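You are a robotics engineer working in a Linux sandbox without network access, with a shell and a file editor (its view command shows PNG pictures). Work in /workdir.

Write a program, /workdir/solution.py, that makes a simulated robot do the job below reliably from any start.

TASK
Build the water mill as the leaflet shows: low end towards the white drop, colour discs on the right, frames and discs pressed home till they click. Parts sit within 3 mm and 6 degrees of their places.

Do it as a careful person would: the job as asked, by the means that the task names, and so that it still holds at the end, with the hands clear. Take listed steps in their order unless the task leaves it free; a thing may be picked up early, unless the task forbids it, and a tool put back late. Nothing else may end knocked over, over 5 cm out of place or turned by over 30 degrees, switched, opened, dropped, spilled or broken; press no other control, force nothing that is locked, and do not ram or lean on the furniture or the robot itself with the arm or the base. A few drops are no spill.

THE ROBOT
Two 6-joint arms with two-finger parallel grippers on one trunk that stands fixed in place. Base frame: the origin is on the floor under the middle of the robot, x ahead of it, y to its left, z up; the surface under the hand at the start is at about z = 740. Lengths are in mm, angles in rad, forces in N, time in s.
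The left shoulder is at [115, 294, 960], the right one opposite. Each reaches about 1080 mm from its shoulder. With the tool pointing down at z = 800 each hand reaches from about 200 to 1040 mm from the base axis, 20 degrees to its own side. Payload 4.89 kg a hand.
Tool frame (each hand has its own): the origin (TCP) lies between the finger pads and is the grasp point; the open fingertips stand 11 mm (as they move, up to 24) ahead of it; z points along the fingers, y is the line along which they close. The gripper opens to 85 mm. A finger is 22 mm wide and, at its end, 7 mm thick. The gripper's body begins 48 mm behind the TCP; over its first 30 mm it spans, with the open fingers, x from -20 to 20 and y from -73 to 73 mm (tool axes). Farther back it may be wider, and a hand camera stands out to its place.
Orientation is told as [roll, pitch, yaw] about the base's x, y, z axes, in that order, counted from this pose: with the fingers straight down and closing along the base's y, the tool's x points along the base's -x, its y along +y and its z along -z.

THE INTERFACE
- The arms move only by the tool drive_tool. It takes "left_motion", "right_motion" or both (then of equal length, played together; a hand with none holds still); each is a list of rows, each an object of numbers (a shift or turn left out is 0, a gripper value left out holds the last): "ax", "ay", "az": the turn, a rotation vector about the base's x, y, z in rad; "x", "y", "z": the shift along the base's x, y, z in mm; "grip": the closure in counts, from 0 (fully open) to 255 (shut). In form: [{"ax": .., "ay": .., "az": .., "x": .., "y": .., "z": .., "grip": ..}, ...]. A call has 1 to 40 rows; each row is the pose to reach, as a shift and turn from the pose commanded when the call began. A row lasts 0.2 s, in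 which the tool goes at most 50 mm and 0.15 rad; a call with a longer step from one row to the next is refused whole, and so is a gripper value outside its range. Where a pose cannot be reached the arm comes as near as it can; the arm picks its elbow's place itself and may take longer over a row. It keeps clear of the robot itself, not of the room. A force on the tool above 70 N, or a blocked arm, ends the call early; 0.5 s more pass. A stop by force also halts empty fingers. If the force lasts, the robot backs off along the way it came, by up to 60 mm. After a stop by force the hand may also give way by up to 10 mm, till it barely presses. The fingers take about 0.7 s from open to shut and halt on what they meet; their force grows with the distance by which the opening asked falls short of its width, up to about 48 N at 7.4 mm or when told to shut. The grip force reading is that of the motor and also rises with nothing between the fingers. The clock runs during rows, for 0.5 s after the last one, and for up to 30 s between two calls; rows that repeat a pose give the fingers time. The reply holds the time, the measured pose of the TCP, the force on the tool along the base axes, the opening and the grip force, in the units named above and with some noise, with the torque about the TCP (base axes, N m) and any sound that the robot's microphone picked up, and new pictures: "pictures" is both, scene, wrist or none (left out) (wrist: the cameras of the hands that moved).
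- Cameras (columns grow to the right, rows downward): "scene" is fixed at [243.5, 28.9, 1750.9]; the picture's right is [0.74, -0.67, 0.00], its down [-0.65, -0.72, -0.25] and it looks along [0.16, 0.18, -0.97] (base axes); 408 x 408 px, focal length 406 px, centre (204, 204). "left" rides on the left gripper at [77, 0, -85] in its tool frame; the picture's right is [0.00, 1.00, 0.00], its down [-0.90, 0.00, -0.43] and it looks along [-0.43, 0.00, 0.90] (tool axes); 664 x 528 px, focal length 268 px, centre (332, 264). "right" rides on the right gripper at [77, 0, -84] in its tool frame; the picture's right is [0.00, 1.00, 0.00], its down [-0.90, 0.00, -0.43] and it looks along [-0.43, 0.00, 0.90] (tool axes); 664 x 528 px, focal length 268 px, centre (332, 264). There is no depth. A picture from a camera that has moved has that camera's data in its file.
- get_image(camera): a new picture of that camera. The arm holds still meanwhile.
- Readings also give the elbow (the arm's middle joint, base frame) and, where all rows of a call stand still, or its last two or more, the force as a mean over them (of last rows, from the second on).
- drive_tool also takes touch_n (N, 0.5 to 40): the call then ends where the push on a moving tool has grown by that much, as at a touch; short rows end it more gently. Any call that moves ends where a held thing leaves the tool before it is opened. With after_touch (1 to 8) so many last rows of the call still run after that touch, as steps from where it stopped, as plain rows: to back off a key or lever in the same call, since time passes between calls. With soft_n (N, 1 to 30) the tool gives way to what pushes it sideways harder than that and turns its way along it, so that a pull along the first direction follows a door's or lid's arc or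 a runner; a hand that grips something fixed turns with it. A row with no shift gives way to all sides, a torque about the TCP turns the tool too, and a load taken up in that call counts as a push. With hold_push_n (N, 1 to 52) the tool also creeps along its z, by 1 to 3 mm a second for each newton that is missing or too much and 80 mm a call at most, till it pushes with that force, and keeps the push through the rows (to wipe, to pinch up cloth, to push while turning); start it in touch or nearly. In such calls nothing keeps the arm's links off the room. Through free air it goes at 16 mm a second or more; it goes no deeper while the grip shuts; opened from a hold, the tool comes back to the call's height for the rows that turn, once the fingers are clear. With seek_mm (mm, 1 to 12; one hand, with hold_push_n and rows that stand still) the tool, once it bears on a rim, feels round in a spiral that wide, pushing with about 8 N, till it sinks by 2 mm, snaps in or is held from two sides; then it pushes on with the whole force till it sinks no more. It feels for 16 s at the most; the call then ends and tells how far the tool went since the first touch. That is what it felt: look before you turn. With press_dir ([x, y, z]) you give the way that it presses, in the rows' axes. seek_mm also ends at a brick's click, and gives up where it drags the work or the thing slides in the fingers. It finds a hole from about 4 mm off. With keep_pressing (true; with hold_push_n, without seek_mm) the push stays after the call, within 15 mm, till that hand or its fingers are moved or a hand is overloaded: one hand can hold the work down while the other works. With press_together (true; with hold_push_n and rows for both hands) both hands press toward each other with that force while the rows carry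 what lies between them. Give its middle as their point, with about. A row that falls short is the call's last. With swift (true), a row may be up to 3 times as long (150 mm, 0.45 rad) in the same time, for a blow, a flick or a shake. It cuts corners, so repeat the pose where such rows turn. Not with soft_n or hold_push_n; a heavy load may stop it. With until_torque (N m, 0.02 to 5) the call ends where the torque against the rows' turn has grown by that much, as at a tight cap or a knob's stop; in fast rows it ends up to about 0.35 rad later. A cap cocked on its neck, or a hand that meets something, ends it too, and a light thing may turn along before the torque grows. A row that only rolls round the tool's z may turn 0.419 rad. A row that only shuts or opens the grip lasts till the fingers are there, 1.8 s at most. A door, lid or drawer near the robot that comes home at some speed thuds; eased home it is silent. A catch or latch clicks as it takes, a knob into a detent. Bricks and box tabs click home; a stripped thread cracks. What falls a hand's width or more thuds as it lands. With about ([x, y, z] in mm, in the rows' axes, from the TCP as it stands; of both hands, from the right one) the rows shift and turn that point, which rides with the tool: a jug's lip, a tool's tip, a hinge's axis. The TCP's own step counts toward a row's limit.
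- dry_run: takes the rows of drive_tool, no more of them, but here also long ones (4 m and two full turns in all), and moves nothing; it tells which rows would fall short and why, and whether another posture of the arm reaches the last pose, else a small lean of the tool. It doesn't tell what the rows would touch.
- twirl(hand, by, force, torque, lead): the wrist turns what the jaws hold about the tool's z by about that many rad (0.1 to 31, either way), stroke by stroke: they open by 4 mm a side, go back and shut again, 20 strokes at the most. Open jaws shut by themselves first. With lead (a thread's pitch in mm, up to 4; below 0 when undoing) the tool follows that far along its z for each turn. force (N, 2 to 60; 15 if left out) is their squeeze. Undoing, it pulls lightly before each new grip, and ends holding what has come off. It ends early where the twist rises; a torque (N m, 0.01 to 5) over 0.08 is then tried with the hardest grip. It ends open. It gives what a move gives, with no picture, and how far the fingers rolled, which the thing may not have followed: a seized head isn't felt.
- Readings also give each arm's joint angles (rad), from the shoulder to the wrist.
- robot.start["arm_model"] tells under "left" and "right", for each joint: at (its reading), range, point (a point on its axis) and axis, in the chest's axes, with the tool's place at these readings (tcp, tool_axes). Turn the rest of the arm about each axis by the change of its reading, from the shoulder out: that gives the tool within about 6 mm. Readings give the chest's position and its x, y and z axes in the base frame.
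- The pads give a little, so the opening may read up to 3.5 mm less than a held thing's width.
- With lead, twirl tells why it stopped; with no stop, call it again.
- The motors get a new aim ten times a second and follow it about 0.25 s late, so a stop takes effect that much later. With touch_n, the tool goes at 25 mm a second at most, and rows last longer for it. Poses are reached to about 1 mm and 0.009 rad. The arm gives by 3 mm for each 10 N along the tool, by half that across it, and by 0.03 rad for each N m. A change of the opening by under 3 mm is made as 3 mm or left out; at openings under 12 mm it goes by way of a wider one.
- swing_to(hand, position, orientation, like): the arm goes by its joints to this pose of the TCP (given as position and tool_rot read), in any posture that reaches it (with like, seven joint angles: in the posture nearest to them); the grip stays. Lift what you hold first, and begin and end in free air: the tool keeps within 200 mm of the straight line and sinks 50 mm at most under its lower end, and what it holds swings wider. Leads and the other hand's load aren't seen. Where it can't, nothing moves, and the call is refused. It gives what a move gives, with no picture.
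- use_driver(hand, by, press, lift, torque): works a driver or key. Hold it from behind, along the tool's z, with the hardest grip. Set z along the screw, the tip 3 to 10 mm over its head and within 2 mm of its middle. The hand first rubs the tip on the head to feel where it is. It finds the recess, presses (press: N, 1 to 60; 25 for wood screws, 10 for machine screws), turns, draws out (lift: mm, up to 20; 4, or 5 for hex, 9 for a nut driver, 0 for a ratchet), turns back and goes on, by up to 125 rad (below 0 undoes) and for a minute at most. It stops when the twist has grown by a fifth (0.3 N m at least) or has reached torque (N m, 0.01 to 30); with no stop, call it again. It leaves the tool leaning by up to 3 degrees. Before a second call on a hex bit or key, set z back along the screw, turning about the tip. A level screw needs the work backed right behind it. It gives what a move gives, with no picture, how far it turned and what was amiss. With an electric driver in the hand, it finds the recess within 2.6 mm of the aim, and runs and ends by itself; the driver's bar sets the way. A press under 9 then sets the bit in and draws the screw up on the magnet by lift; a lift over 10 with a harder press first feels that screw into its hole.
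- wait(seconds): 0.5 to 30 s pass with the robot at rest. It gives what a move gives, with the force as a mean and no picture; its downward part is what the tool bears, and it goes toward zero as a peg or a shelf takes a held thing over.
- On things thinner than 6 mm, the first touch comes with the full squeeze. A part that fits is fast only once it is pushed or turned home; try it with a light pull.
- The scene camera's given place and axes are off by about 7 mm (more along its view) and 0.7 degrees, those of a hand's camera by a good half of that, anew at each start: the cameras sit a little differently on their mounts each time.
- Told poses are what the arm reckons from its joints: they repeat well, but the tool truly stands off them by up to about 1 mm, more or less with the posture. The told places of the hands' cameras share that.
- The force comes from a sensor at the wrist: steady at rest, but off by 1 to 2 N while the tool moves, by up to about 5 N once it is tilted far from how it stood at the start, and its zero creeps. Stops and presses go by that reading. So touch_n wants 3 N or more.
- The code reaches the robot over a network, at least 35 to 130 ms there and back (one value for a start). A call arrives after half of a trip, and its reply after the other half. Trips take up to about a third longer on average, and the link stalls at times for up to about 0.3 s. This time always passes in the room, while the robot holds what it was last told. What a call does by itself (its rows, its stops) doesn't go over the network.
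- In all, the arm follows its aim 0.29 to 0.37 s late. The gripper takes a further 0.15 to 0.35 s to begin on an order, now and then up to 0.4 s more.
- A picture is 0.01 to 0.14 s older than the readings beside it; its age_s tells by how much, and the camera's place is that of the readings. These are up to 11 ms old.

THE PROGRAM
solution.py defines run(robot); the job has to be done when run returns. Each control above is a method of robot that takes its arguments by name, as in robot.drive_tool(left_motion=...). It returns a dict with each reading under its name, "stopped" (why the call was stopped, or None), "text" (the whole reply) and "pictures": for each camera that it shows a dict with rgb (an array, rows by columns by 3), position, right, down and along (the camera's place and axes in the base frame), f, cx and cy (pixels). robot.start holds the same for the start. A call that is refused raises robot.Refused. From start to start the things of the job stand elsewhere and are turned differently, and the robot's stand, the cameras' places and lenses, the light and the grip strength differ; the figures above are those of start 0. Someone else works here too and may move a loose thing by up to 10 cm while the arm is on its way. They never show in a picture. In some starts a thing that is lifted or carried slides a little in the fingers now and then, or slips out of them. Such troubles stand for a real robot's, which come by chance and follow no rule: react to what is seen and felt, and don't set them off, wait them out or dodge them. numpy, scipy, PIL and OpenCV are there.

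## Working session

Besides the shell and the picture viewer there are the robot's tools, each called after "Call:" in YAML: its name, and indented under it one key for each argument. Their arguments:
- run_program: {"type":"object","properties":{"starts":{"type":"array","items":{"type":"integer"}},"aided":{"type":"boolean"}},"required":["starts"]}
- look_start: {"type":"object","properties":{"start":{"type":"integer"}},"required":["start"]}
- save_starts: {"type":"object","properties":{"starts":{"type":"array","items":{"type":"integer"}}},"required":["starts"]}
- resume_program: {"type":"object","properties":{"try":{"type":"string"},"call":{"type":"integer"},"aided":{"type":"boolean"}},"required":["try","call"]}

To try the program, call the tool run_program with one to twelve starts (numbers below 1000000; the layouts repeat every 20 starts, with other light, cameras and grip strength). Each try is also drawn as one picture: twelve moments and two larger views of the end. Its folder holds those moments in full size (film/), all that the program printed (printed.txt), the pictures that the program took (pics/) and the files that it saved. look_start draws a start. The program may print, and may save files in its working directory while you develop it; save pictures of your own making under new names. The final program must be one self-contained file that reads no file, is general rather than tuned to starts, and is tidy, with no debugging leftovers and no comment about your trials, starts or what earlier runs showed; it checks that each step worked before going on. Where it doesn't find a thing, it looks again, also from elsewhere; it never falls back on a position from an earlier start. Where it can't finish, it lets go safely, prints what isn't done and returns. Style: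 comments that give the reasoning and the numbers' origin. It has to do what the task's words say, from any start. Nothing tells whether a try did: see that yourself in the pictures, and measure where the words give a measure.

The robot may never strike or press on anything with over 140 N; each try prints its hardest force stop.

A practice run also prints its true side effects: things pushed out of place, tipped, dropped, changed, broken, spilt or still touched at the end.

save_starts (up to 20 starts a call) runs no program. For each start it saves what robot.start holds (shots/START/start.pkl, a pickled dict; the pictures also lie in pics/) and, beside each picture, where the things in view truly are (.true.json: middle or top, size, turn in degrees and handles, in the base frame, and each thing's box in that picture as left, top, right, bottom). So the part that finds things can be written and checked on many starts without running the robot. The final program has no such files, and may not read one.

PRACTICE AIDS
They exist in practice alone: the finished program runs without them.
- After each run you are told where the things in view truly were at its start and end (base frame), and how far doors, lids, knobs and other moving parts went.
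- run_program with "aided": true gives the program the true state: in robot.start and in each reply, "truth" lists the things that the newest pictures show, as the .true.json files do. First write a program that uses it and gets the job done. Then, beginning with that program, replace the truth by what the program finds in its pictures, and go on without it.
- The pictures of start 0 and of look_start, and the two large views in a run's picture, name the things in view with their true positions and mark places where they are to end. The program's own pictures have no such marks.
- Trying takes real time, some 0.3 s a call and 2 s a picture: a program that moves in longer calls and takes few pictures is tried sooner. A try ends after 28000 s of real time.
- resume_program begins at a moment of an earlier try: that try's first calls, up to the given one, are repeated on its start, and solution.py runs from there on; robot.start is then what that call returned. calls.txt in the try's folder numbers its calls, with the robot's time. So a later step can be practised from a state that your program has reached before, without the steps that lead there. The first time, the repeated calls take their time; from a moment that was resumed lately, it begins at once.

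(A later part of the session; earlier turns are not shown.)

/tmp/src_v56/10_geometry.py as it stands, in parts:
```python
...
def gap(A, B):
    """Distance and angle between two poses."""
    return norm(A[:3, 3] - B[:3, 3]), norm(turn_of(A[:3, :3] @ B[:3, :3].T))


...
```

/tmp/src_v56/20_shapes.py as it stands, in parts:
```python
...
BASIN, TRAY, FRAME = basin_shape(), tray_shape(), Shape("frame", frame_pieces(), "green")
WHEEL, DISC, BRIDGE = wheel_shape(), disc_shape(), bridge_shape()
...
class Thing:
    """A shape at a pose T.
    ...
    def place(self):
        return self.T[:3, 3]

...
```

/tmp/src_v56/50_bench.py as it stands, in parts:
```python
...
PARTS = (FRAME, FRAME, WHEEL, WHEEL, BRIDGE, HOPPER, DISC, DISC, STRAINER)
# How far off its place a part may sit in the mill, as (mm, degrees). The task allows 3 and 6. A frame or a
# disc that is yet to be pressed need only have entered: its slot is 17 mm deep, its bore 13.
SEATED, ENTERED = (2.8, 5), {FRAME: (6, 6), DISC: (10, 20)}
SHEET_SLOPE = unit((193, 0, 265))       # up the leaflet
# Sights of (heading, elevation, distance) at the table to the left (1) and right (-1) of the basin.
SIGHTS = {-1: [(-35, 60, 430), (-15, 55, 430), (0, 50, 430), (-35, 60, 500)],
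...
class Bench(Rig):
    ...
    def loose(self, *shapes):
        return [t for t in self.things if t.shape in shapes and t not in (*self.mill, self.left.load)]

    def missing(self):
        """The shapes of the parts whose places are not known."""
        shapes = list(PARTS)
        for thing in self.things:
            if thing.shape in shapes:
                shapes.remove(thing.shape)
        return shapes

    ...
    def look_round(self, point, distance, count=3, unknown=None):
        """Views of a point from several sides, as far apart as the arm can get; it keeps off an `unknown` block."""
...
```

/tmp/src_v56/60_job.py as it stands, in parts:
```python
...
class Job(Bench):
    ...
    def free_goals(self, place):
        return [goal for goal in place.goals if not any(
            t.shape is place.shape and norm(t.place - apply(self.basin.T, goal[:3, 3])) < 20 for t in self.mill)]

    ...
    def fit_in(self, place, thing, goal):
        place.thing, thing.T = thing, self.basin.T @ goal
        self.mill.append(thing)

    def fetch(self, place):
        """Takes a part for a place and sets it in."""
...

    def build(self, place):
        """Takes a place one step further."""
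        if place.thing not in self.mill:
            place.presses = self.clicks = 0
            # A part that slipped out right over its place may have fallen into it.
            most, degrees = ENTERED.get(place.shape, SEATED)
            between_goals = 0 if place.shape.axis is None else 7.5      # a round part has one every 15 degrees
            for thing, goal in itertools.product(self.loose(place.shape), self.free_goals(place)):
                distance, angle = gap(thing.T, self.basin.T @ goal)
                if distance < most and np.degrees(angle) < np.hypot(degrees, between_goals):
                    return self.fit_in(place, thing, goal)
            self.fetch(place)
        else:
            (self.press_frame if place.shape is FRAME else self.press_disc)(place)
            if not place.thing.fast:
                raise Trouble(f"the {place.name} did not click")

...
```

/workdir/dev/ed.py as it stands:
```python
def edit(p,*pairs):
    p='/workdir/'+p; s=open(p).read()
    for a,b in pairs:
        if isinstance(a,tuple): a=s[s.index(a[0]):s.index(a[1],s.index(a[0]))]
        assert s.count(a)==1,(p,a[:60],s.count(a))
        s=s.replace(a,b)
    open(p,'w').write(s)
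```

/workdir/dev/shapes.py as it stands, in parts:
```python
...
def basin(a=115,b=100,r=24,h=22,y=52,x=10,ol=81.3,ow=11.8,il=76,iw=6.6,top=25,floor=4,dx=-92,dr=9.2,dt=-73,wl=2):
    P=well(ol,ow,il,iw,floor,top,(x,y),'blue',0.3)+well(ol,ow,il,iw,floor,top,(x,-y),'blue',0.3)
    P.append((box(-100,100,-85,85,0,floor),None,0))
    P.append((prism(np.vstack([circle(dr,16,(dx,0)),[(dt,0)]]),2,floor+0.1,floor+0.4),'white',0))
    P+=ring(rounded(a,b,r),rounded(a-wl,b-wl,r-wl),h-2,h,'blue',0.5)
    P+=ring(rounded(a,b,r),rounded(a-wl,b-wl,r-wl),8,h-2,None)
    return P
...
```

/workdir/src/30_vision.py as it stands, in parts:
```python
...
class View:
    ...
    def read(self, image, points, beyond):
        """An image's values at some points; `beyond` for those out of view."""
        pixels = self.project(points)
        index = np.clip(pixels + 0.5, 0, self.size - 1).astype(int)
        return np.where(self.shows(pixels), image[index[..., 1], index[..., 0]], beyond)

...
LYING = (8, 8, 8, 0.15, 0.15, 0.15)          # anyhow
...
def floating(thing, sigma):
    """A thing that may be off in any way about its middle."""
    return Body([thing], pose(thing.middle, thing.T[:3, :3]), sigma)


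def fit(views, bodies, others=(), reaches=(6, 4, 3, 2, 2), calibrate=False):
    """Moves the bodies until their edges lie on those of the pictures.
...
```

```bash
cd /workdir && sed -n 745,773p runs/048_start85/log.txt | grep -v "^#" | cut -c1-150; grep -c "RECOGNISED wheel" runs/046_*/log.txt | tr '\n' ' '; for d in runs/046_*; do tail -30 $d/log.txt | grep "fit wheel" | awk '{printf "%s/%s ",$4,$6}'; echo; done
```

```text
   fit basin sup 0.84 n 2604 dx [ 0.45 -0.04 -0.52] [ 0.01 -0.11 -0.01] -> [524.3 157.1 739.5] [ 0.01 -0.11  0.69]
   search tray [(0.99, [562.0, -102.0, 741.0], 3), (0.98, [562.0, -102.0, 741.0], 3), (0.93, [562.0, -102.0, 741.0], 3)]
   search tray [(1.0, [541.0, 414.0, 743.0], 5), (1.0, [540.0, 414.0, 743.0], 5), (0.98, [541.0, 414.0, 743.0], 5)]
   fit wheel sup 0.86 n 406 dx [-0.14  0.14  0.44] [-0.17 -0.    0.31] -> [484.  156.7 815.4] [-0.16 -0.11  1.  ]
   fit basin sup 0.84 n 2206 dx [-0.01 -0.04 -0.51] [ 0.01 -0.11  0.02] -> [524.3 157.  739.5] [ 0.01 -0.11  0.71]
   fit wheel sup 0.67 n 147 dx [ 1.68  1.62 -3.01] [0.34 0.   1.54] -> [555.4 159.  887.6] [ 0.34 -0.11  2.24]
   fit basin sup 0.85 n 2481 dx [-0.02  0.02 -0.5 ] [ 0.01 -0.1  -0.02] -> [524.3 157.1 739.5] [ 0.01 -0.1   0.69]
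   fit wheel sup 0.79 n 224 dx [ 0.43  1.63 -2.8 ] [0.37 0.   1.85] -> [554.1 159.  887.8] [ 0.37 -0.1   2.54]
   fit basin sup 0.85 n 4359 dx [-0.36 -0.11 -0.53] [-0.02 -0.04  0.02] -> [523.9 156.9 739.5] [-0.02 -0.04  0.71]
   search wheel []
   RECOGNISED wheel 3 views near [554. 148. 890.] [552.7 158.3 889.7] [ 2.05 -0.07  2.  ]
   fit bridge sup 0.86 n 518 dx [ 0.26 -0.05  0.19] [0.19 0.27 0.01] -> [555.9 157.4 907.7] [0.17 0.23 0.71]
runs/046_start66/log.txt:0 runs/046_start67/log.txt:0 runs/046_start68/log.txt:0 runs/046_start69/log.txt:0 runs/046_start70/log.txt:0 runs/046_start71/log.txt:0 runs/046_start72/log.txt:0 runs/046_start73/log.txt:0 runs/046_start74/log.txt:0 runs/046_start75/log.txt:0 runs/046_start76/log.txt:0 runs/046_start77/log.txt:0 0.85/492 0.78/153 

0.84/497 0.86/145 
0.78/505 0.79/151 
0.85/517 0.96/134 
0.74/499 0.69/145 
0.81/478 0.87/153 
0.87/489 0.87/112 
0.83/489 0.75/159 
0.79/509 0.73/115 
0.82/502 0.92/145 
0.83/504 0.75/155 
```

```bash
cd /workdir && python3 - <<'EOF'
exec(open('dev/ed.py').read())
edit('src/50_bench.py',('''# How far off its place a part may sit in the mill, as (mm, degrees). The task allows 3 and 6. A frame or a
# disc that is yet to be pressed need only have entered: its slot is 17 mm deep, its bore 13.
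SEATED, ENTERED = (2.8, 5), {FRAME: (6, 6), DISC: (10, 20)}
''','''# How far off its place a part may sit in the mill, as (mm, degrees). The task allows 3 and 6. A frame or a
# disc that is yet to be pressed need only have entered: its slot is 17 mm deep, its bore 13. A wheel that
# has entered its notches drops home by itself.
SEATED, ENTERED = (2.8, 5), {FRAME: (6, 6), WHEEL: (6, 6), DISC: (10, 20)}
'''))
edit('src/60_job.py',(('''    def build(self, place):''','''            self.fetch(place)
'''),'''    def fell_in(self, place):
        """Tells if a part that slipped out right over its place has fallen into it."""
        goals = self.free_goals(place)
        if place.shape in self.missing():   # in there, too little of it may show for a hunt
            thing = Thing(place.shape, self.basin.T @ goals[0], level=False)
            views, body = self.look_round(thing.middle, 260), floating(thing, LYING)
            if views:
                fit(views, [body], self.things)
            if body.count > 30 and body.support > 0.7:
                self.things.append(thing)
        most, degrees = ENTERED.get(place.shape, SEATED)
        between_goals = 0 if place.shape.axis is None else 7.5      # a round part has one every 15 degrees
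        for thing, goal in itertools.product(self.loose(place.shape), goals):
            distance, angle = gap(thing.T, self.basin.T @ goal)
            if distance < most and np.degrees(angle) < np.hypot(degrees, between_goals):
                self.fit_in(place, thing, goal)
                return True
        return False

    def build(self, place):
        """Takes a place one step further."""
        if place.thing not in self.mill:
            place.presses = self.clicks = 0
            if not self.fell_in(place):
                self.fetch(place)
'''))
EOF
cat dev/ed.py; sed -n '/def fell_in/,/def clear_hands/p' src/60_job.py
```

```text
def edit(p,*pairs):
    p='/workdir/'+p; s=open(p).read()
    for a,b in pairs:
        if isinstance(a,tuple): a=s[s.index(a[0]):s.index(a[1],s.index(a[0]))]
        assert s.count(a)==1,(p,a[:60],s.count(a))
        s=s.replace(a,b)
    open(p,'w').write(s)
    def fell_in(self, place):
        """Tells if a part that slipped out right over its place has fallen into it."""
        goals = self.free_goals(place)
        if place.shape in self.missing():   # in there, too little of it may show for a hunt
            thing = Thing(place.shape, self.basin.T @ goals[0], level=False)
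            views, body = self.look_round(thing.middle, 260), floating(thing, LYING)
            if views:
                fit(views, [body], self.things)
            if body.count > 30 and body.support > 0.7:
                self.things.append(thing)
        most, degrees = ENTERED.get(place.shape, SEATED)
        between_goals = 0 if place.shape.axis is None else 7.5      # a round part has one every 15 degrees
        for thing, goal in itertools.product(self.loose(place.shape), goals):
            distance, angle = gap(thing.T, self.basin.T @ goal)
            if distance < most and np.degrees(angle) < np.hypot(degrees, between_goals):
                self.fit_in(place, thing, goal)
                return True
        return False

    def build(self, place):
        """Takes a place one step further."""
        if place.thing not in self.mill:
            place.presses = self.clicks = 0
            if not self.fell_in(place):
                self.fetch(place)
            self.fetch(place)
        else:
            (self.press_frame if place.shape is FRAME else self.press_disc)(place)
            if not place.thing.fast:
                raise Trouble(f"the {place.name} did not click")

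    def clear_hands(self):
```

```bash
cd /workdir && python3 - <<'EOF'
exec(open('dev/ed.py').read())
edit('src/60_job.py',('''                self.fetch(place)
            self.fetch(place)
''','''                self.fetch(place)
'''))
EOF
bash dev/mockall.sh | cut -c1-260; python3 dev/build.py dev/x3.py
```

```text
0 | g0 h75 l0|g0 h75 l0|g0 h183|g0 h203|g0 h163 l40 r32|g0 h218 l40 r25|g0 h202|g0 h244|g2 h298|v3 894 9s wa7 ba289 co25 ov42 ha49
1 | g0 h140 l0|g0 h125 l0|g0 h183|g0 h188|g5 h52 l32 r40|g3 h127 l40 r40|g0 h202|g0 h244|g6 h298|v3 976 8s wa17 ba356 co11 ov45 ha52
2 | g0 h75 l0|g0 h75 l0|g0 h183|g0 h203|g0 h163 l40 r32|g0 h218 l40 r28|g0 h202|g0 h244|g0 h298|v3 909 11s wa52 ba346 co19 ov46 ha44
3 | g0 h75 l0|g0 h75 l0|g0 h183|g0 h203|g1 h163 l40 r32|g0 h218 l40 r32|g0 h202|g0 h244|g6 h298|v3 912 10s wa58 ba307 co17 ov36 ha36
4 | g0 h75 l0|g0 h75 l0|g0 h183|g0 h203|g3 h187 l40 r32|g0 h218 l40 r32|g0 h217|g0 h244|g2 h298|v3 884 10s wa25 ba341 co30 ov41 ha48
5 | g0 h75 l0|g0 h75 l0|g0 h183|g0 h203|g1 h188 l40 r32|g0 h218 l40 r32|g0 h202|g0 h244|g6 h298|v3 909 9s wa28 ba294 co28 ov40 ha43
6 | g0 h75 l0|g0 h75 l0|g0 h113|g5 h212|g0 h143 l32 r32|g0 h218 l32 r40|g0 h202|g0 h244|g6 h298|v3 908 9s wa57 ba355 co24 ov36 ha38
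7 | g0 h75 l0|g0 h75 l0|g0 h163|g0 h188|g0 h163 l40 r32|g6 h218 l40 r25|g0 h217|g0 h244|g0 h298|v3 907 8s wa27 ba351 co23 ov42 ha40
8 | g0 h75 l0|g0 h75 l0|g0 h183|g0 h203|g51 h209 l40 r32|g1 h218 l32 r32|g0 h202|g0 h244|g6 h298|v3 921 9s wa52 ba314 co28 ov28 ha37
9 | g0 h75 l0|g0 h75 l0|g0 h163|g1 h204|g0 h163 l40 r32|g0 h218 l40 r25|g0 h202|g0 h244|g2 h298|v3 894 9s wa25 ba361 co27 ov47 ha54
10 | g0 h75 l0|g0 h75 l0|g0 h163|g1 h204|g0 h163 l40 r32|g0 h218 l40 r32|g0 h202|g0 h244|g2 h298|v3 892 8s wa9 ba389 co34 ov42 ha54
11 | g0 h75 l0|g0 h75 l0|g0 h183|g0 h203|g0 h162 l40 r32|g0 h218 l40 r20|g0 h217|g0 h244|g2 h298|v3 917 9s wa62 ba308 co22 ov41 ha34
12 | g0 h75 l0|g0 h75 l0|g0 h163|g0 h188|g0 h143 l40 r32|g0 h218 l40 r25|g0 h217|g0 h244|g0 h298|v3 901 8s wa35 ba334 co22 ov36 ha38
13 | g0 h75 l0|g0 h75 l0|g0 h163|g0 h188|g0 h163 l40 r16|g0 h218 l40 r23|g0 h202|g0 h244|g0 h298|v3 901 11s wa59 ba343 co48 ov45 ha42
14 | g0 h75 l0|g0 h75 l0|g0 h163|g0 h188|g0 h143 l40 r32|g0 h218 l40 r23|g0 h217|g0 h244|g0 h298|v3 904 11s wa49 ba361 co24 ov51 ha48
15 | g0 h75 l0|g0 h75 l0|g0 h163|g0 h188|g0 h188 l40 r25|g0 h218 l40 r28|g0 h202|g0 h244|g0 h298|v3 897 12s wa51 ba344 co33 ov36 ha40
16 | g0 h75 l0|g0 h75 l0|g0 h183|g0 h203|g1 h188 l40 r25|g0 h218 l40 r25|g0 h202|g0 h244|g2 h298|v3 916 9s wa37 ba348 co33 ov46 ha52
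17 | g0 h75 l0|g0 h75 l0|g0 h183|g0 h203|g80 h180 l40 r16|g4 h218 l40 r32|g0 h217|g0 h244|g2 h298|v3 918 13s wa66 ba294 co56 ov34 ha51
18 | g0 h75 l0|g0 h75 l0|g0 h163|g0 h188|g0 h143 l32 r32|g0 h218 l32 r25|g0 h217|g0 h244|g0 h298|v3 895 10s wa24 ba355 co22 ov54 ha62
19 | g0 h75 l0|g0 h75 l0|g0 h183|g0 h203|g0 h163 l20 r32|g6 h218 l40 r25|g0 h202|g0 h244|g6 h298|v3 911 9s wa44 ba321 co16 ov48 ha50
```

Call:
run_program:
  starts: [87,91,93,94,95,97,99,102,86,88,96,103]

```text
start 87: the program ran to its end; ended at 429 s after 264 calls; force stops 0; side effects: none; picture: runs/056_start87/film.png
truly, at the start (base frame, mm): mill basin middle [491.0, 226.0, 753.0], turned -88.0 degrees; paddle wheel middle [538.0, -74.0, 787.0], turned 89.0 degrees; paddle wheel middle [438.0, -67.0, 787.0], turned 89.0 degrees; yellow bridge middle [528.0, 423.0, 773.0], turned -1.0 degrees; orange hopper middle [347.0, 12.0, 784.0], turned -94.0 degrees; hopper strainer middle [339.0, -118.0, 763.0], turned -91.0 degrees; side frame middle [532.0, 578.0, 836.0], turned -91.0 degrees; colour disc middle [390.0, 544.0, 753.0], turned -66.0 degrees; side frame middle [531.0, 521.0, 836.0], turned -91.0 degrees; colour disc middle [388.0, 444.0, 753.0], turned -41.0 degrees; frame tray middle [484.0, 487.0, 752.0], turned -91.0 degrees; wheel tray middle [447.0, -60.0, 753.0], turned -94.0 degrees; water mill leaflet middle [822.0, 122.0, 873.0], turned -90.0 degrees
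truly, at the end (base frame, mm): mill basin middle [496.0, 225.0, 753.0], turned -88.0 degrees; paddle wheel middle [526.0, 218.0, 891.0], turned 2.0 degrees; paddle wheel middle [456.0, 217.0, 816.0], turned -178.0 degrees; yellow bridge middle [529.0, 227.0, 936.0], turned -88.0 degrees; orange hopper middle [504.0, 227.0, 982.0], turned -88.0 degrees; hopper strainer middle [505.0, 227.0, 1020.0], turned -88.0 degrees; side frame middle [506.0, 278.0, 835.0], turned -88.0 degrees; colour disc middle [529.0, 154.0, 891.0], turned 2.0 degrees; side frame middle [510.0, 174.0, 835.0], turned -88.0 degrees; colour disc middle [458.0, 152.0, 816.0], turned -178.0 degrees; mini oven door middle [527.0, -511.0, 1053.0], turned to -0.0 degrees (shut 0.0, open 88.0); frame tray middle [484.0, 487.0, 752.0], turned -91.0 degrees
truly, parts that move: mini oven door turns from 0 (shut) to 88 (open) degrees: -0 at the start, -0 to -0 on the way, -0 at the end
#264 The mill is built.

start 91: the program ran to its end; ended at 460 s after 271 calls; force stops 0; side effects: none; picture: runs/056_start91/film.png
truly, at the start (base frame, mm): mill basin middle [616.0, 354.0, 753.0], turned -89.0 degrees; paddle wheel middle [747.0, 70.0, 787.0], turned 88.0 degrees; paddle wheel middle [647.0, 81.0, 787.0], turned 88.0 degrees; yellow bridge middle [621.0, 555.0, 773.0], turned -2.0 degrees; orange hopper middle [558.0, 163.0, 784.0], turned -96.0 degrees; hopper strainer middle [547.0, 34.0, 763.0], turned -93.0 degrees; side frame middle [627.0, 710.0, 836.0], turned -92.0 degrees; colour disc middle [484.0, 677.0, 753.0], turned -67.0 degrees; side frame middle [626.0, 653.0, 836.0], turned -92.0 degrees; colour disc middle [482.0, 577.0, 753.0], turned -42.0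 degrees; frame tray middle [578.0, 620.0, 752.0], turned -92.0 degrees; wheel tray middle [656.0, 88.0, 753.0], turned -96.0 degrees
truly, at the end (base frame, mm): mill basin middle [619.0, 355.0, 753.0], turned -88.0 degrees; paddle wheel middle [649.0, 348.0, 891.0], turned -178.0 degrees; paddle wheel middle [579.0, 346.0, 816.0], turned -178.0 degrees; yellow bridge middle [651.0, 356.0, 936.0], turned -88.0 degrees; orange hopper middle [626.0, 356.0, 982.0], turned -88.0 degrees; hopper strainer middle [627.0, 356.0, 1020.0], turned -88.0 degrees; side frame middle [629.0, 407.0, 835.0], turned -88.0 degrees; side frame middle [633.0, 303.0, 835.0], turned -88.0 degrees; colour disc middle [581.0, 281.0, 816.0], turned -178.0 degrees; mini oven door middle [677.0, -361.0, 1053.0], turned to -0.0 degrees (shut 0.0, open 88.0)
truly, parts that move: mini oven door turns from 0 (shut) to 88 (open) degrees: -0 at the start, -0 to -0 on the way, -0 at the end
#271 The mill is built.

start 93: the program ran to its end; ended at 596 s after 366 calls; force stops 0; side effects: none; picture: runs/056_start93/film.png
truly, at the start (base frame, mm): mill basin middle [638.0, 358.0, 753.0], turned -83.0 degrees; paddle wheel middle [695.0, 87.0, 787.0], turned 94.0 degrees; paddle wheel middle [595.0, 86.0, 787.0], turned 94.0 degrees; yellow bridge middle [638.0, 576.0, 773.0], turned 0.0 degrees; orange hopper middle [497.0, 158.0, 784.0], turned -89.0 degrees; hopper strainer middle [501.0, 28.0, 763.0], turned -86.0 degrees; side frame middle [639.0, 732.0, 836.0], turned -90.0 degrees; colour disc middle [497.0, 694.0, 753.0], turned -65.0 degrees; side frame middle [639.0, 675.0, 836.0], turned -90.0 degrees; colour disc middle [498.0, 594.0, 753.0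], turned -40.0 degrees; wheel tray middle [603.0, 94.0, 753.0], turned -89.0 degrees; frame tray middle [592.0, 640.0, 752.0], turned -90.0 degrees; mini oven door middle [677.0, -361.0, 1053.0], turned to -0.0 degrees (shut 0.0, open 88.0)
truly, at the end (base frame, mm): mill basin middle [642.0, 357.0, 753.0], turned -83.0 degrees; paddle wheel middle [673.0, 353.0, 891.0], turned -173.0 degrees; paddle wheel middle [603.0, 345.0, 816.0], turned -173.0 degrees; yellow bridge middle [675.0, 362.0, 936.0], turned -83.0 degrees; orange hopper middle [649.0, 359.0, 982.0], turned -83.0 degrees; hopper strainer middle [650.0, 359.0, 1020.0], turned -83.0 degrees; side frame middle [648.0, 411.0, 835.0], turned -83.0 degrees; colour disc middle [680.0, 289.0, 891.0], turned -173.0 degrees; side frame middle [661.0, 307.0, 835.0], turned -83.0 degrees; colour disc middle [611.0, 281.0, 816.0], turned -173.0 degrees; mini oven door middle [677.0, -361.0, 1053.0], turned to -0.0 degrees (shut 0.0, open 88.0)
truly, parts that move: mini oven door turns from 0 (shut) to 88 (open) degrees: -0 at the start, -0 to -0 on the way, -0 at the end
#23 Setback: the frame has left the fingers.
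#46 Setback: the frame is not where it was.
#71 Setback: the frame is not where it was.
#131 Setback: the frame has left the fingers.
#366 The mill is built.

start 94: the program ran to its end; ended at 490 s after 286 calls; force stops 0; side effects: none; picture: runs/056_start94/film.png
truly, at the start (base frame, mm): mill basin middle [735.0, 357.0, 753.0], turned -93.0 degrees; paddle wheel middle [769.0, 92.0, 787.0], turned 95.0 degrees; paddle wheel middle [669.0, 90.0, 787.0], turned 95.0 degrees; yellow bridge middle [751.0, 548.0, 773.0], turned -1.0 degrees; orange hopper middle [570.0, 160.0, 784.0], turned -89.0 degrees; hopper strainer middle [575.0, 31.0, 763.0], turned -86.0 degrees; side frame middle [755.0, 704.0, 836.0], turned -91.0 degrees; colour disc middle [612.0, 669.0, 753.0], turned -66.0 degrees; side frame middle [754.0, 647.0, 836.0], turned -91.0 degrees; colour disc middle [611.0, 569.0, 753.0], turned -41.0 degrees; wheel tray middle [676.0, 98.0, 753.0], turned -89.0 degrees; frame tray middle [707.0, 612.0, 752.0], turned -91.0 degrees; mini oven door middle [777.0, -361.0, 1053.0], turned to -0.0 degrees (shut 0.0, open 88.0)
truly, at the end (base frame, mm): mill basin middle [738.0, 357.0, 753.0], turned -92.0 degrees; paddle wheel middle [768.0, 347.0, 891.0], turned 177.0 degrees; paddle wheel middle [698.0, 350.0, 816.0], turned 177.0 degrees; yellow bridge middle [771.0, 356.0, 936.0], turned -92.0 degrees; orange hopper middle [746.0, 357.0, 982.0], turned 88.0 degrees; hopper strainer middle [747.0, 357.0, 1020.0], turned -92.0 degrees; side frame middle [752.0, 408.0, 835.0], turned -92.0 degrees; colour disc middle [765.0, 282.0, 891.0], turned 177.0 degrees; side frame middle [748.0, 304.0, 835.0], turned -92.0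 degrees; colour disc middle [695.0, 286.0, 816.0], turned 177.0 degrees
truly, parts that move: mini oven door turns from 0 (shut) to 88 (open) degrees: -0 at the start, -0 to -0 on the way, -0 at the end
#233 Setback: the strainer is not where it was.
#286 The mill is built.

start 95: the program ran to its end; ended at 460 s after 262 calls; force stops 0; side effects: none; picture: runs/056_start95/film.png
truly, at the start (base frame, mm): mill basin middle [687.0, 301.0, 753.0], turned -83.0 degrees; paddle wheel middle [714.0, 22.0, 787.0], turned 94.0 degrees; paddle wheel middle [614.0, 21.0, 787.0], turned 94.0 degrees; yellow bridge middle [716.0, 510.0, 773.0], turned 3.0 degrees; orange hopper middle [516.0, 93.0, 784.0], turned -89.0 degrees; hopper strainer middle [520.0, -37.0, 763.0], turned -86.0 degrees; side frame middle [708.0, 666.0, 836.0], turned -87.0 degrees; colour disc middle [569.0, 620.0, 753.0], turned -62.0 degrees; side frame middle [712.0, 609.0, 836.0], turned -87.0 degrees; colour disc middle [575.0, 521.0, 753.0], turned -37.0 degrees; wheel tray middle [622.0, 29.0, 753.0], turned -89.0 degrees; frame tray middle [667.0, 571.0, 752.0], turned -87.0 degrees
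truly, at the end (base frame, mm): mill basin middle [688.0, 302.0, 753.0], turned -83.0 degrees; paddle wheel middle [718.0, 299.0, 891.0], turned -173.0 degrees; paddle wheel middle [648.0, 290.0, 816.0], turned -173.0 degrees; yellow bridge middle [720.0, 307.0, 936.0], turned -83.0 degrees; orange hopper middle [696.0, 304.0, 982.0], turned 97.0 degrees; hopper strainer middle [696.0, 304.0, 1020.0], turned -83.0 degrees; side frame middle [694.0, 355.0, 835.0], turned -83.0 degrees; colour disc middle [726.0, 235.0, 891.0], turned -173.0 degrees; side frame middle [706.0, 252.0, 835.0], turned -83.0 degrees; colour disc middle [656.0, 226.0, 816.0], turned -173.0 degrees; mini oven door middle [727.0, -411.0, 1053.0], turned to -0.0 degrees (shut 0.0, open 88.0)
truly, parts that move: mini oven door turns from 0 (shut) to 88 (open) degrees: -0 at the start, -0 to -0 on the way, -0 at the end
#262 The mill is built.

start 97: the program ran to its end; ended at 448 s after 261 calls; force stops 0; side effects: none; picture: runs/056_start97/film.png
truly, at the start (base frame, mm): mill basin middle [418.0, 255.0, 753.0], turned -90.0 degrees; paddle wheel middle [503.0, -18.0, 787.0], turned 90.0 degrees; paddle wheel middle [404.0, -12.0, 787.0], turned 90.0 degrees; yellow bridge middle [456.0, 465.0, 773.0], turned 7.0 degrees; orange hopper middle [311.0, 66.0, 784.0], turned -93.0 degrees; hopper strainer middle [305.0, -64.0, 763.0], turned -90.0 degrees; side frame middle [440.0, 620.0, 836.0], turned -83.0 degrees; colour disc middle [303.0, 567.0, 753.0], turned -58.0 degrees; side frame middle [447.0, 564.0, 836.0], turned -83.0 degrees; colour disc middle [315.0, 468.0, 753.0], turned -33.0 degrees; wheel tray middle [412.0, -5.0, 753.0], turned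 -93.0 degrees; frame tray middle [404.0, 524.0, 752.0], turned -83.0 degrees; water mill leaflet middle [724.0, 327.0, 873.0], turned -84.0 degrees
truly, at the end (base frame, mm): mill basin middle [423.0, 255.0, 753.0], turned -90.0 degrees; paddle wheel middle [453.0, 248.0, 891.0], turned 179.0 degrees; paddle wheel middle [382.0, 249.0, 816.0], turned 180.0 degrees; yellow bridge middle [456.0, 256.0, 936.0], turned -91.0 degrees; orange hopper middle [431.0, 257.0, 982.0], turned -91.0 degrees; hopper strainer middle [431.0, 257.0, 1020.0], turned -91.0 degrees; side frame middle [435.0, 307.0, 835.0], turned -91.0 degrees; colour disc middle [452.0, 183.0, 891.0], turned 179.0 degrees; side frame middle [434.0, 203.0, 835.0], turned -91.0 degrees; colour disc middle [381.0, 184.0, 816.0], turned 0.0 degrees; mini oven door middle [477.0, -461.0, 1053.0], turned to -0.0 degrees (shut 0.0, open 88.0); frame tray middle [404.0, 524.0, 752.0], turned -83.0 degrees; top drawer middle [527.0, -521.0, 787.0], slid to 0.0 (shut 0.0, open 475.0)
truly, parts that move: mini oven door turns from 0 (shut) to 88 (open) degrees: -0 at the start, -0 to -0 on the way, -0 at the end; top drawer slides from 0 (shut) to 475 (open) mm: 0 at the start, 0 to 0 on the way, 0 at the end
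#261 The mill is built.

start 99: the program ran to its end; ended at 553 s after 341 calls; force stops 0; side effects: none; picture: runs/056_start99/film.png
truly, at the start (base frame, mm): mill basin middle [394.0, 146.0, 753.0], turned -95.0 degrees; paddle wheel middle [504.0, -128.0, 787.0], turned 92.0 degrees; paddle wheel middle [404.0, -125.0, 787.0], turned 92.0 degrees; yellow bridge middle [433.0, 357.0, 773.0], turned 3.0 degrees; orange hopper middle [309.0, -50.0, 784.0], turned -92.0 degrees; hopper strainer middle [307.0, -180.0, 763.0], turned -89.0 degrees; side frame middle [427.0, 513.0, 836.0], turned -87.0 degrees; colour disc middle [287.0, 469.0, 753.0], turned -62.0 degrees; side frame middle [430.0, 456.0, 836.0], turned -87.0 degrees; colour disc middle [292.0, 369.0, 753.0], turned -37.0 degrees; frame tray middle [385.0, 419.0, 752.0], turned -87.0 degrees; water mill leaflet middle [742.0, 67.0, 873.0], turned -80.0 degrees; wheel tray middle [412.0, -118.0, 753.0], turned -92.0 degrees
truly, at the end (base frame, mm): mill basin middle [395.0, 148.0, 753.0], turned -95.0 degrees; paddle wheel middle [425.0, 138.0, 891.0], turned 175.0 degrees; paddle wheel middle [355.0, 143.0, 816.0], turned -4.0 degrees; yellow bridge middle [428.0, 145.0, 936.0], turned -95.0 degrees; orange hopper middle [403.0, 148.0, 982.0], turned -95.0 degrees; hopper strainer middle [402.0, 148.0, 1020.0], turned 85.0 degrees; side frame middle [411.0, 199.0, 835.0], turned -95.0 degrees; colour disc middle [419.0, 73.0, 891.0], turned -5.0 degrees; side frame middle [403.0, 95.0, 835.0], turned -95.0 degrees; colour disc middle [350.0, 79.0, 816.0], turned 176.0 degrees; mini oven door middle [477.0, -561.0, 1053.0], turned to -0.0 degrees (shut 0.0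, open 88.0); frame tray middle [385.0, 419.0, 752.0], turned -87.0 degrees
truly, parts that move: mini oven door turns from 0 (shut) to 88 (open) degrees: -0 at the start, -0 to -0 on the way, -0 at the end
#282 Setback: the strainer does not go into its place.
#341 The mill is built.

start 102: the program ran to its end; ended at 502 s after 297 calls; force stops 0; side effects: none; picture: runs/056_start102/film.png
truly, at the start (base frame, mm): mill basin middle [621.0, 365.0, 753.0], turned -92.0 degrees; paddle wheel middle [710.0, 70.0, 787.0], turned 94.0 degrees; paddle wheel middle [610.0, 69.0, 787.0], turned 94.0 degrees; yellow bridge middle [655.0, 560.0, 773.0], turned -3.0 degrees; orange hopper middle [512.0, 141.0, 784.0], turned -89.0 degrees; hopper strainer middle [515.0, 11.0, 763.0], turned -86.0 degrees; side frame middle [665.0, 716.0, 836.0], turned -93.0 degrees; colour disc middle [521.0, 685.0, 753.0], turned -68.0 degrees; side frame middle [662.0, 659.0, 836.0], turned -93.0 degrees; colour disc middle [516.0, 585.0, 753.0], turned -43.0 degrees; wheel tray middle [618.0, 77.0, 753.0], turned -89.0 degrees; frame tray middle [613.0, 626.0, 752.0], turned -93.0 degrees; mini oven door middle [677.0, -361.0, 1053.0], turned to -0.0 degrees (shut 0.0, open 88.0)
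truly, at the end (base frame, mm): mill basin middle [624.0, 365.0, 753.0], turned -91.0 degrees; paddle wheel middle [653.0, 356.0, 891.0], turned -1.0 degrees; paddle wheel middle [583.0, 358.0, 816.0], turned -1.0 degrees; yellow bridge middle [657.0, 365.0, 936.0], turned -91.0 degrees; orange hopper middle [632.0, 366.0, 982.0], turned 89.0 degrees; hopper strainer middle [633.0, 365.0, 1020.0], turned -91.0 degrees; side frame middle [637.0, 417.0, 835.0], turned -91.0 degrees; colour disc middle [652.0, 292.0, 891.0], turned 179.0 degrees; side frame middle [635.0, 313.0, 835.0], turned -91.0 degrees; colour disc middle [582.0, 293.0, 816.0], turned 179.0 degrees; mini oven door middle [677.0, -361.0, 1053.0], turned to -0.0 degrees (shut 0.0, open 88.0)
truly, parts that move: mini oven door turns from 0 (shut) to 88 (open) degrees: -0 at the start, -0 to -0 on the way, -0 at the end
#158 Setback: the disc is not where it was.
#297 The mill is built.

start 86: the program ran to its end; ended at 441 s after 264 calls; force stops 0; side effects: none; picture: runs/056_start86/film.png
truly, at the start (base frame, mm): mill basin middle [750.0, 197.0, 753.0], turned -95.0 degrees; paddle wheel middle [895.0, -72.0, 787.0], turned 97.0 degrees; paddle wheel middle [795.0, -79.0, 787.0], turned 97.0 degrees; yellow bridge middle [779.0, 394.0, 773.0], turned 1.0 degrees; orange hopper middle [693.0, -12.0, 784.0], turned -86.0 degrees; hopper strainer middle [704.0, -142.0, 763.0], turned -83.0 degrees; side frame middle [778.0, 550.0, 836.0], turned -89.0 degrees; colour disc middle [637.0, 510.0, 753.0], turned -64.0 degrees; side frame middle [779.0, 493.0, 836.0], turned -89.0 degrees; colour disc middle [639.0, 410.0, 753.0], turned -39.0 degrees; wheel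 tray middle [803.0, -70.0, 753.0], turned -86.0 degrees; frame tray middle [733.0, 457.0, 752.0], turned -89.0 degrees
truly, at the end (base frame, mm): mill basin middle [751.0, 195.0, 753.0], turned -94.0 degrees; paddle wheel middle [780.0, 185.0, 891.0], turned 175.0 degrees; paddle wheel middle [710.0, 190.0, 816.0], turned -4.0 degrees; yellow bridge middle [784.0, 193.0, 936.0], turned -94.0 degrees; orange hopper middle [759.0, 195.0, 982.0], turned -94.0 degrees; hopper strainer middle [760.0, 194.0, 1020.0], turned -94.0 degrees; side frame middle [767.0, 246.0, 835.0], turned -94.0 degrees; colour disc middle [775.0, 120.0, 891.0], turned 175.0 degrees; side frame middle [760.0, 143.0, 835.0], turned -94.0 degrees; colour disc middle [705.0, 126.0, 816.0], turned 176.0 degrees
truly, parts that move: mini oven door turns from 0 (shut) to 88 (open) degrees: -0 at the start, -0 to -0 on the way, -0 at the end
#264 The mill is built.

start 88: the program ran to its end; ended at 455 s after 275 calls; force stops 0; side effects: none; picture: runs/056_start88/film.png
truly, at the start (base frame, mm): mill basin middle [450.0, 143.0, 753.0], turned -87.0 degrees; paddle wheel middle [566.0, -122.0, 787.0], turned 96.0 degrees; paddle wheel middle [466.0, -127.0, 787.0], turned 96.0 degrees; yellow bridge middle [564.0, 346.0, 773.0], turned 1.0 degrees; orange hopper middle [365.0, -59.0, 784.0], turned -87.0 degrees; hopper strainer middle [374.0, -189.0, 763.0], turned -84.0 degrees; side frame middle [564.0, 502.0, 836.0], turned -89.0 degrees; colour disc middle [422.0, 463.0, 753.0], turned -64.0 degrees; side frame middle [565.0, 445.0, 836.0], turned -89.0 degrees; colour disc middle [424.0, 363.0, 753.0], turned -39.0 degrees; frame tray middle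 [518.0, 409.0, 752.0], turned -89.0 degrees; wheel tray middle [473.0, -119.0, 753.0], turned -87.0 degrees; water mill leaflet middle [801.0, 109.0, 873.0], turned -88.0 degrees
truly, at the end (base frame, mm): mill basin middle [455.0, 144.0, 753.0], turned -87.0 degrees; paddle wheel middle [485.0, 138.0, 891.0], turned -177.0 degrees; paddle wheel middle [415.0, 135.0, 816.0], turned 3.0 degrees; yellow bridge middle [488.0, 146.0, 936.0], turned -88.0 degrees; orange hopper middle [463.0, 146.0, 982.0], turned -87.0 degrees; hopper strainer middle [463.0, 145.0, 1020.0], turned -87.0 degrees; side frame middle [464.0, 196.0, 835.0], turned -87.0 degrees; colour disc middle [488.0, 74.0, 891.0], turned -177.0 degrees; side frame middle [469.0, 93.0, 835.0], turned -87.0 degrees; colour disc middle [419.0, 70.0, 816.0], turned -177.0 degrees; mini oven door middle [527.0, -561.0, 1053.0], turned to -0.0 degrees (shut 0.0, open 88.0); frame tray middle [518.0, 409.0, 752.0], turned -89.0 degrees
truly, parts that move: mini oven door turns from 0 (shut) to 88 (open) degrees: -0 at the start, -0 to -0 on the way, -0 at the end
#275 The mill is built.

start 96: the program ran to its end; ended at 431 s after 259 calls; force stops 0; side effects: none; picture: runs/056_start96/film.png
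truly, at the start (base frame, mm): mill basin middle [555.0, 205.0, 753.0], turned -87.0 degrees; paddle wheel middle [658.0, -64.0, 787.0], turned 98.0 degrees; paddle wheel middle [558.0, -71.0, 787.0], turned 98.0 degrees; yellow bridge middle [608.0, 406.0, 773.0], turned -1.0 degrees; orange hopper middle [456.0, -6.0, 784.0], turned -86.0 degrees; hopper strainer middle [467.0, -135.0, 763.0], turned -83.0 degrees; side frame middle [611.0, 562.0, 836.0], turned -91.0 degrees; colour disc middle [469.0, 527.0, 753.0], turned -66.0 degrees; side frame middle [611.0, 505.0, 836.0], turned -91.0 degrees; colour disc middle [468.0, 427.0, 753.0], turned -41.0 degrees; wheel tray middle [565.0, -63.0, 753.0], turned -86.0 degrees; frame tray middle [563.0, 471.0, 752.0], turned -91.0 degrees
truly, at the end (base frame, mm): mill basin middle [557.0, 206.0, 753.0], turned -88.0 degrees; paddle wheel middle [588.0, 199.0, 891.0], turned -178.0 degrees; paddle wheel middle [517.0, 196.0, 816.0], turned 3.0 degrees; yellow bridge middle [590.0, 208.0, 936.0], turned -88.0 degrees; orange hopper middle [565.0, 207.0, 982.0], turned -88.0 degrees; hopper strainer middle [566.0, 207.0, 1020.0], turned -88.0 degrees; side frame middle [567.0, 258.0, 835.0], turned -88.0 degrees; colour disc middle [591.0, 134.0, 891.0], turned -178.0 degrees; side frame middle [572.0, 155.0, 835.0], turned -88.0 degrees; colour disc middle [520.0, 132.0, 816.0], turned -177.0 degrees; mini oven door middle [627.0, -511.0, 1053.0], turned to -0.0 degrees (shut 0.0, open 88.0)
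truly, parts that move: mini oven door turns from 0 (shut) to 88 (open) degrees: -0 at the start, -0 to -0 on the way, -0 at the end
#259 The mill is built.

start 103: the program ran to its end; ended at 440 s after 265 calls; force stops 0; side effects: none; picture: runs/056_start103/film.png
truly, at the start (base frame, mm): mill basin middle [576.0, 363.0, 753.0], turned -92.0 degrees; paddle wheel middle [749.0, 95.0, 787.0], turned 95.0 degrees; paddle wheel middle [649.0, 92.0, 787.0], turned 95.0 degrees; yellow bridge middle [636.0, 564.0, 773.0], turned -1.0 degrees; orange hopper middle [551.0, 163.0, 784.0], turned -88.0 degrees; hopper strainer middle [556.0, 33.0, 763.0], turned -85.0 degrees; side frame middle [641.0, 720.0, 836.0], turned -91.0 degrees; colour disc middle [498.0, 686.0, 753.0], turned -66.0 degrees; side frame middle [640.0, 663.0, 836.0], turned -91.0 degrees; colour disc middle [496.0, 586.0, 753.0], turned -41.0 degrees; frame tray middle [592.0, 629.0, 752.0], turned -91.0 degrees; wheel tray middle [657.0, 101.0, 753.0], turned -88.0 degrees; mini oven door middle [677.0, -361.0, 1053.0], turned to -0.0 degrees (shut 0.0, open 88.0)
truly, at the end (base frame, mm): mill basin middle [579.0, 362.0, 753.0], turned -92.0 degrees; paddle wheel middle [608.0, 353.0, 891.0], turned -2.0 degrees; paddle wheel middle [539.0, 356.0, 816.0], turned 177.0 degrees; yellow bridge middle [611.0, 361.0, 936.0], turned -92.0 degrees; orange hopper middle [587.0, 362.0, 982.0], turned -93.0 degrees; hopper strainer middle [588.0, 361.0, 1020.0], turned -93.0 degrees; side frame middle [593.0, 414.0, 835.0], turned -93.0 degrees; colour disc middle [605.0, 288.0, 891.0], turned -2.0 degrees; side frame middle [589.0, 310.0, 835.0], turned -92.0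 degrees; colour disc middle [535.0, 291.0, 816.0], turned 177.0 degrees; mini oven door middle [677.0, -361.0, 1053.0], turned to -0.0 degrees (shut 0.0, open 88.0)
truly, parts that move: mini oven door turns from 0 (shut) to 88 (open) degrees: -0 at the start, -0 to -0 on the way, -0 at the end
#265 The mill is built.
```

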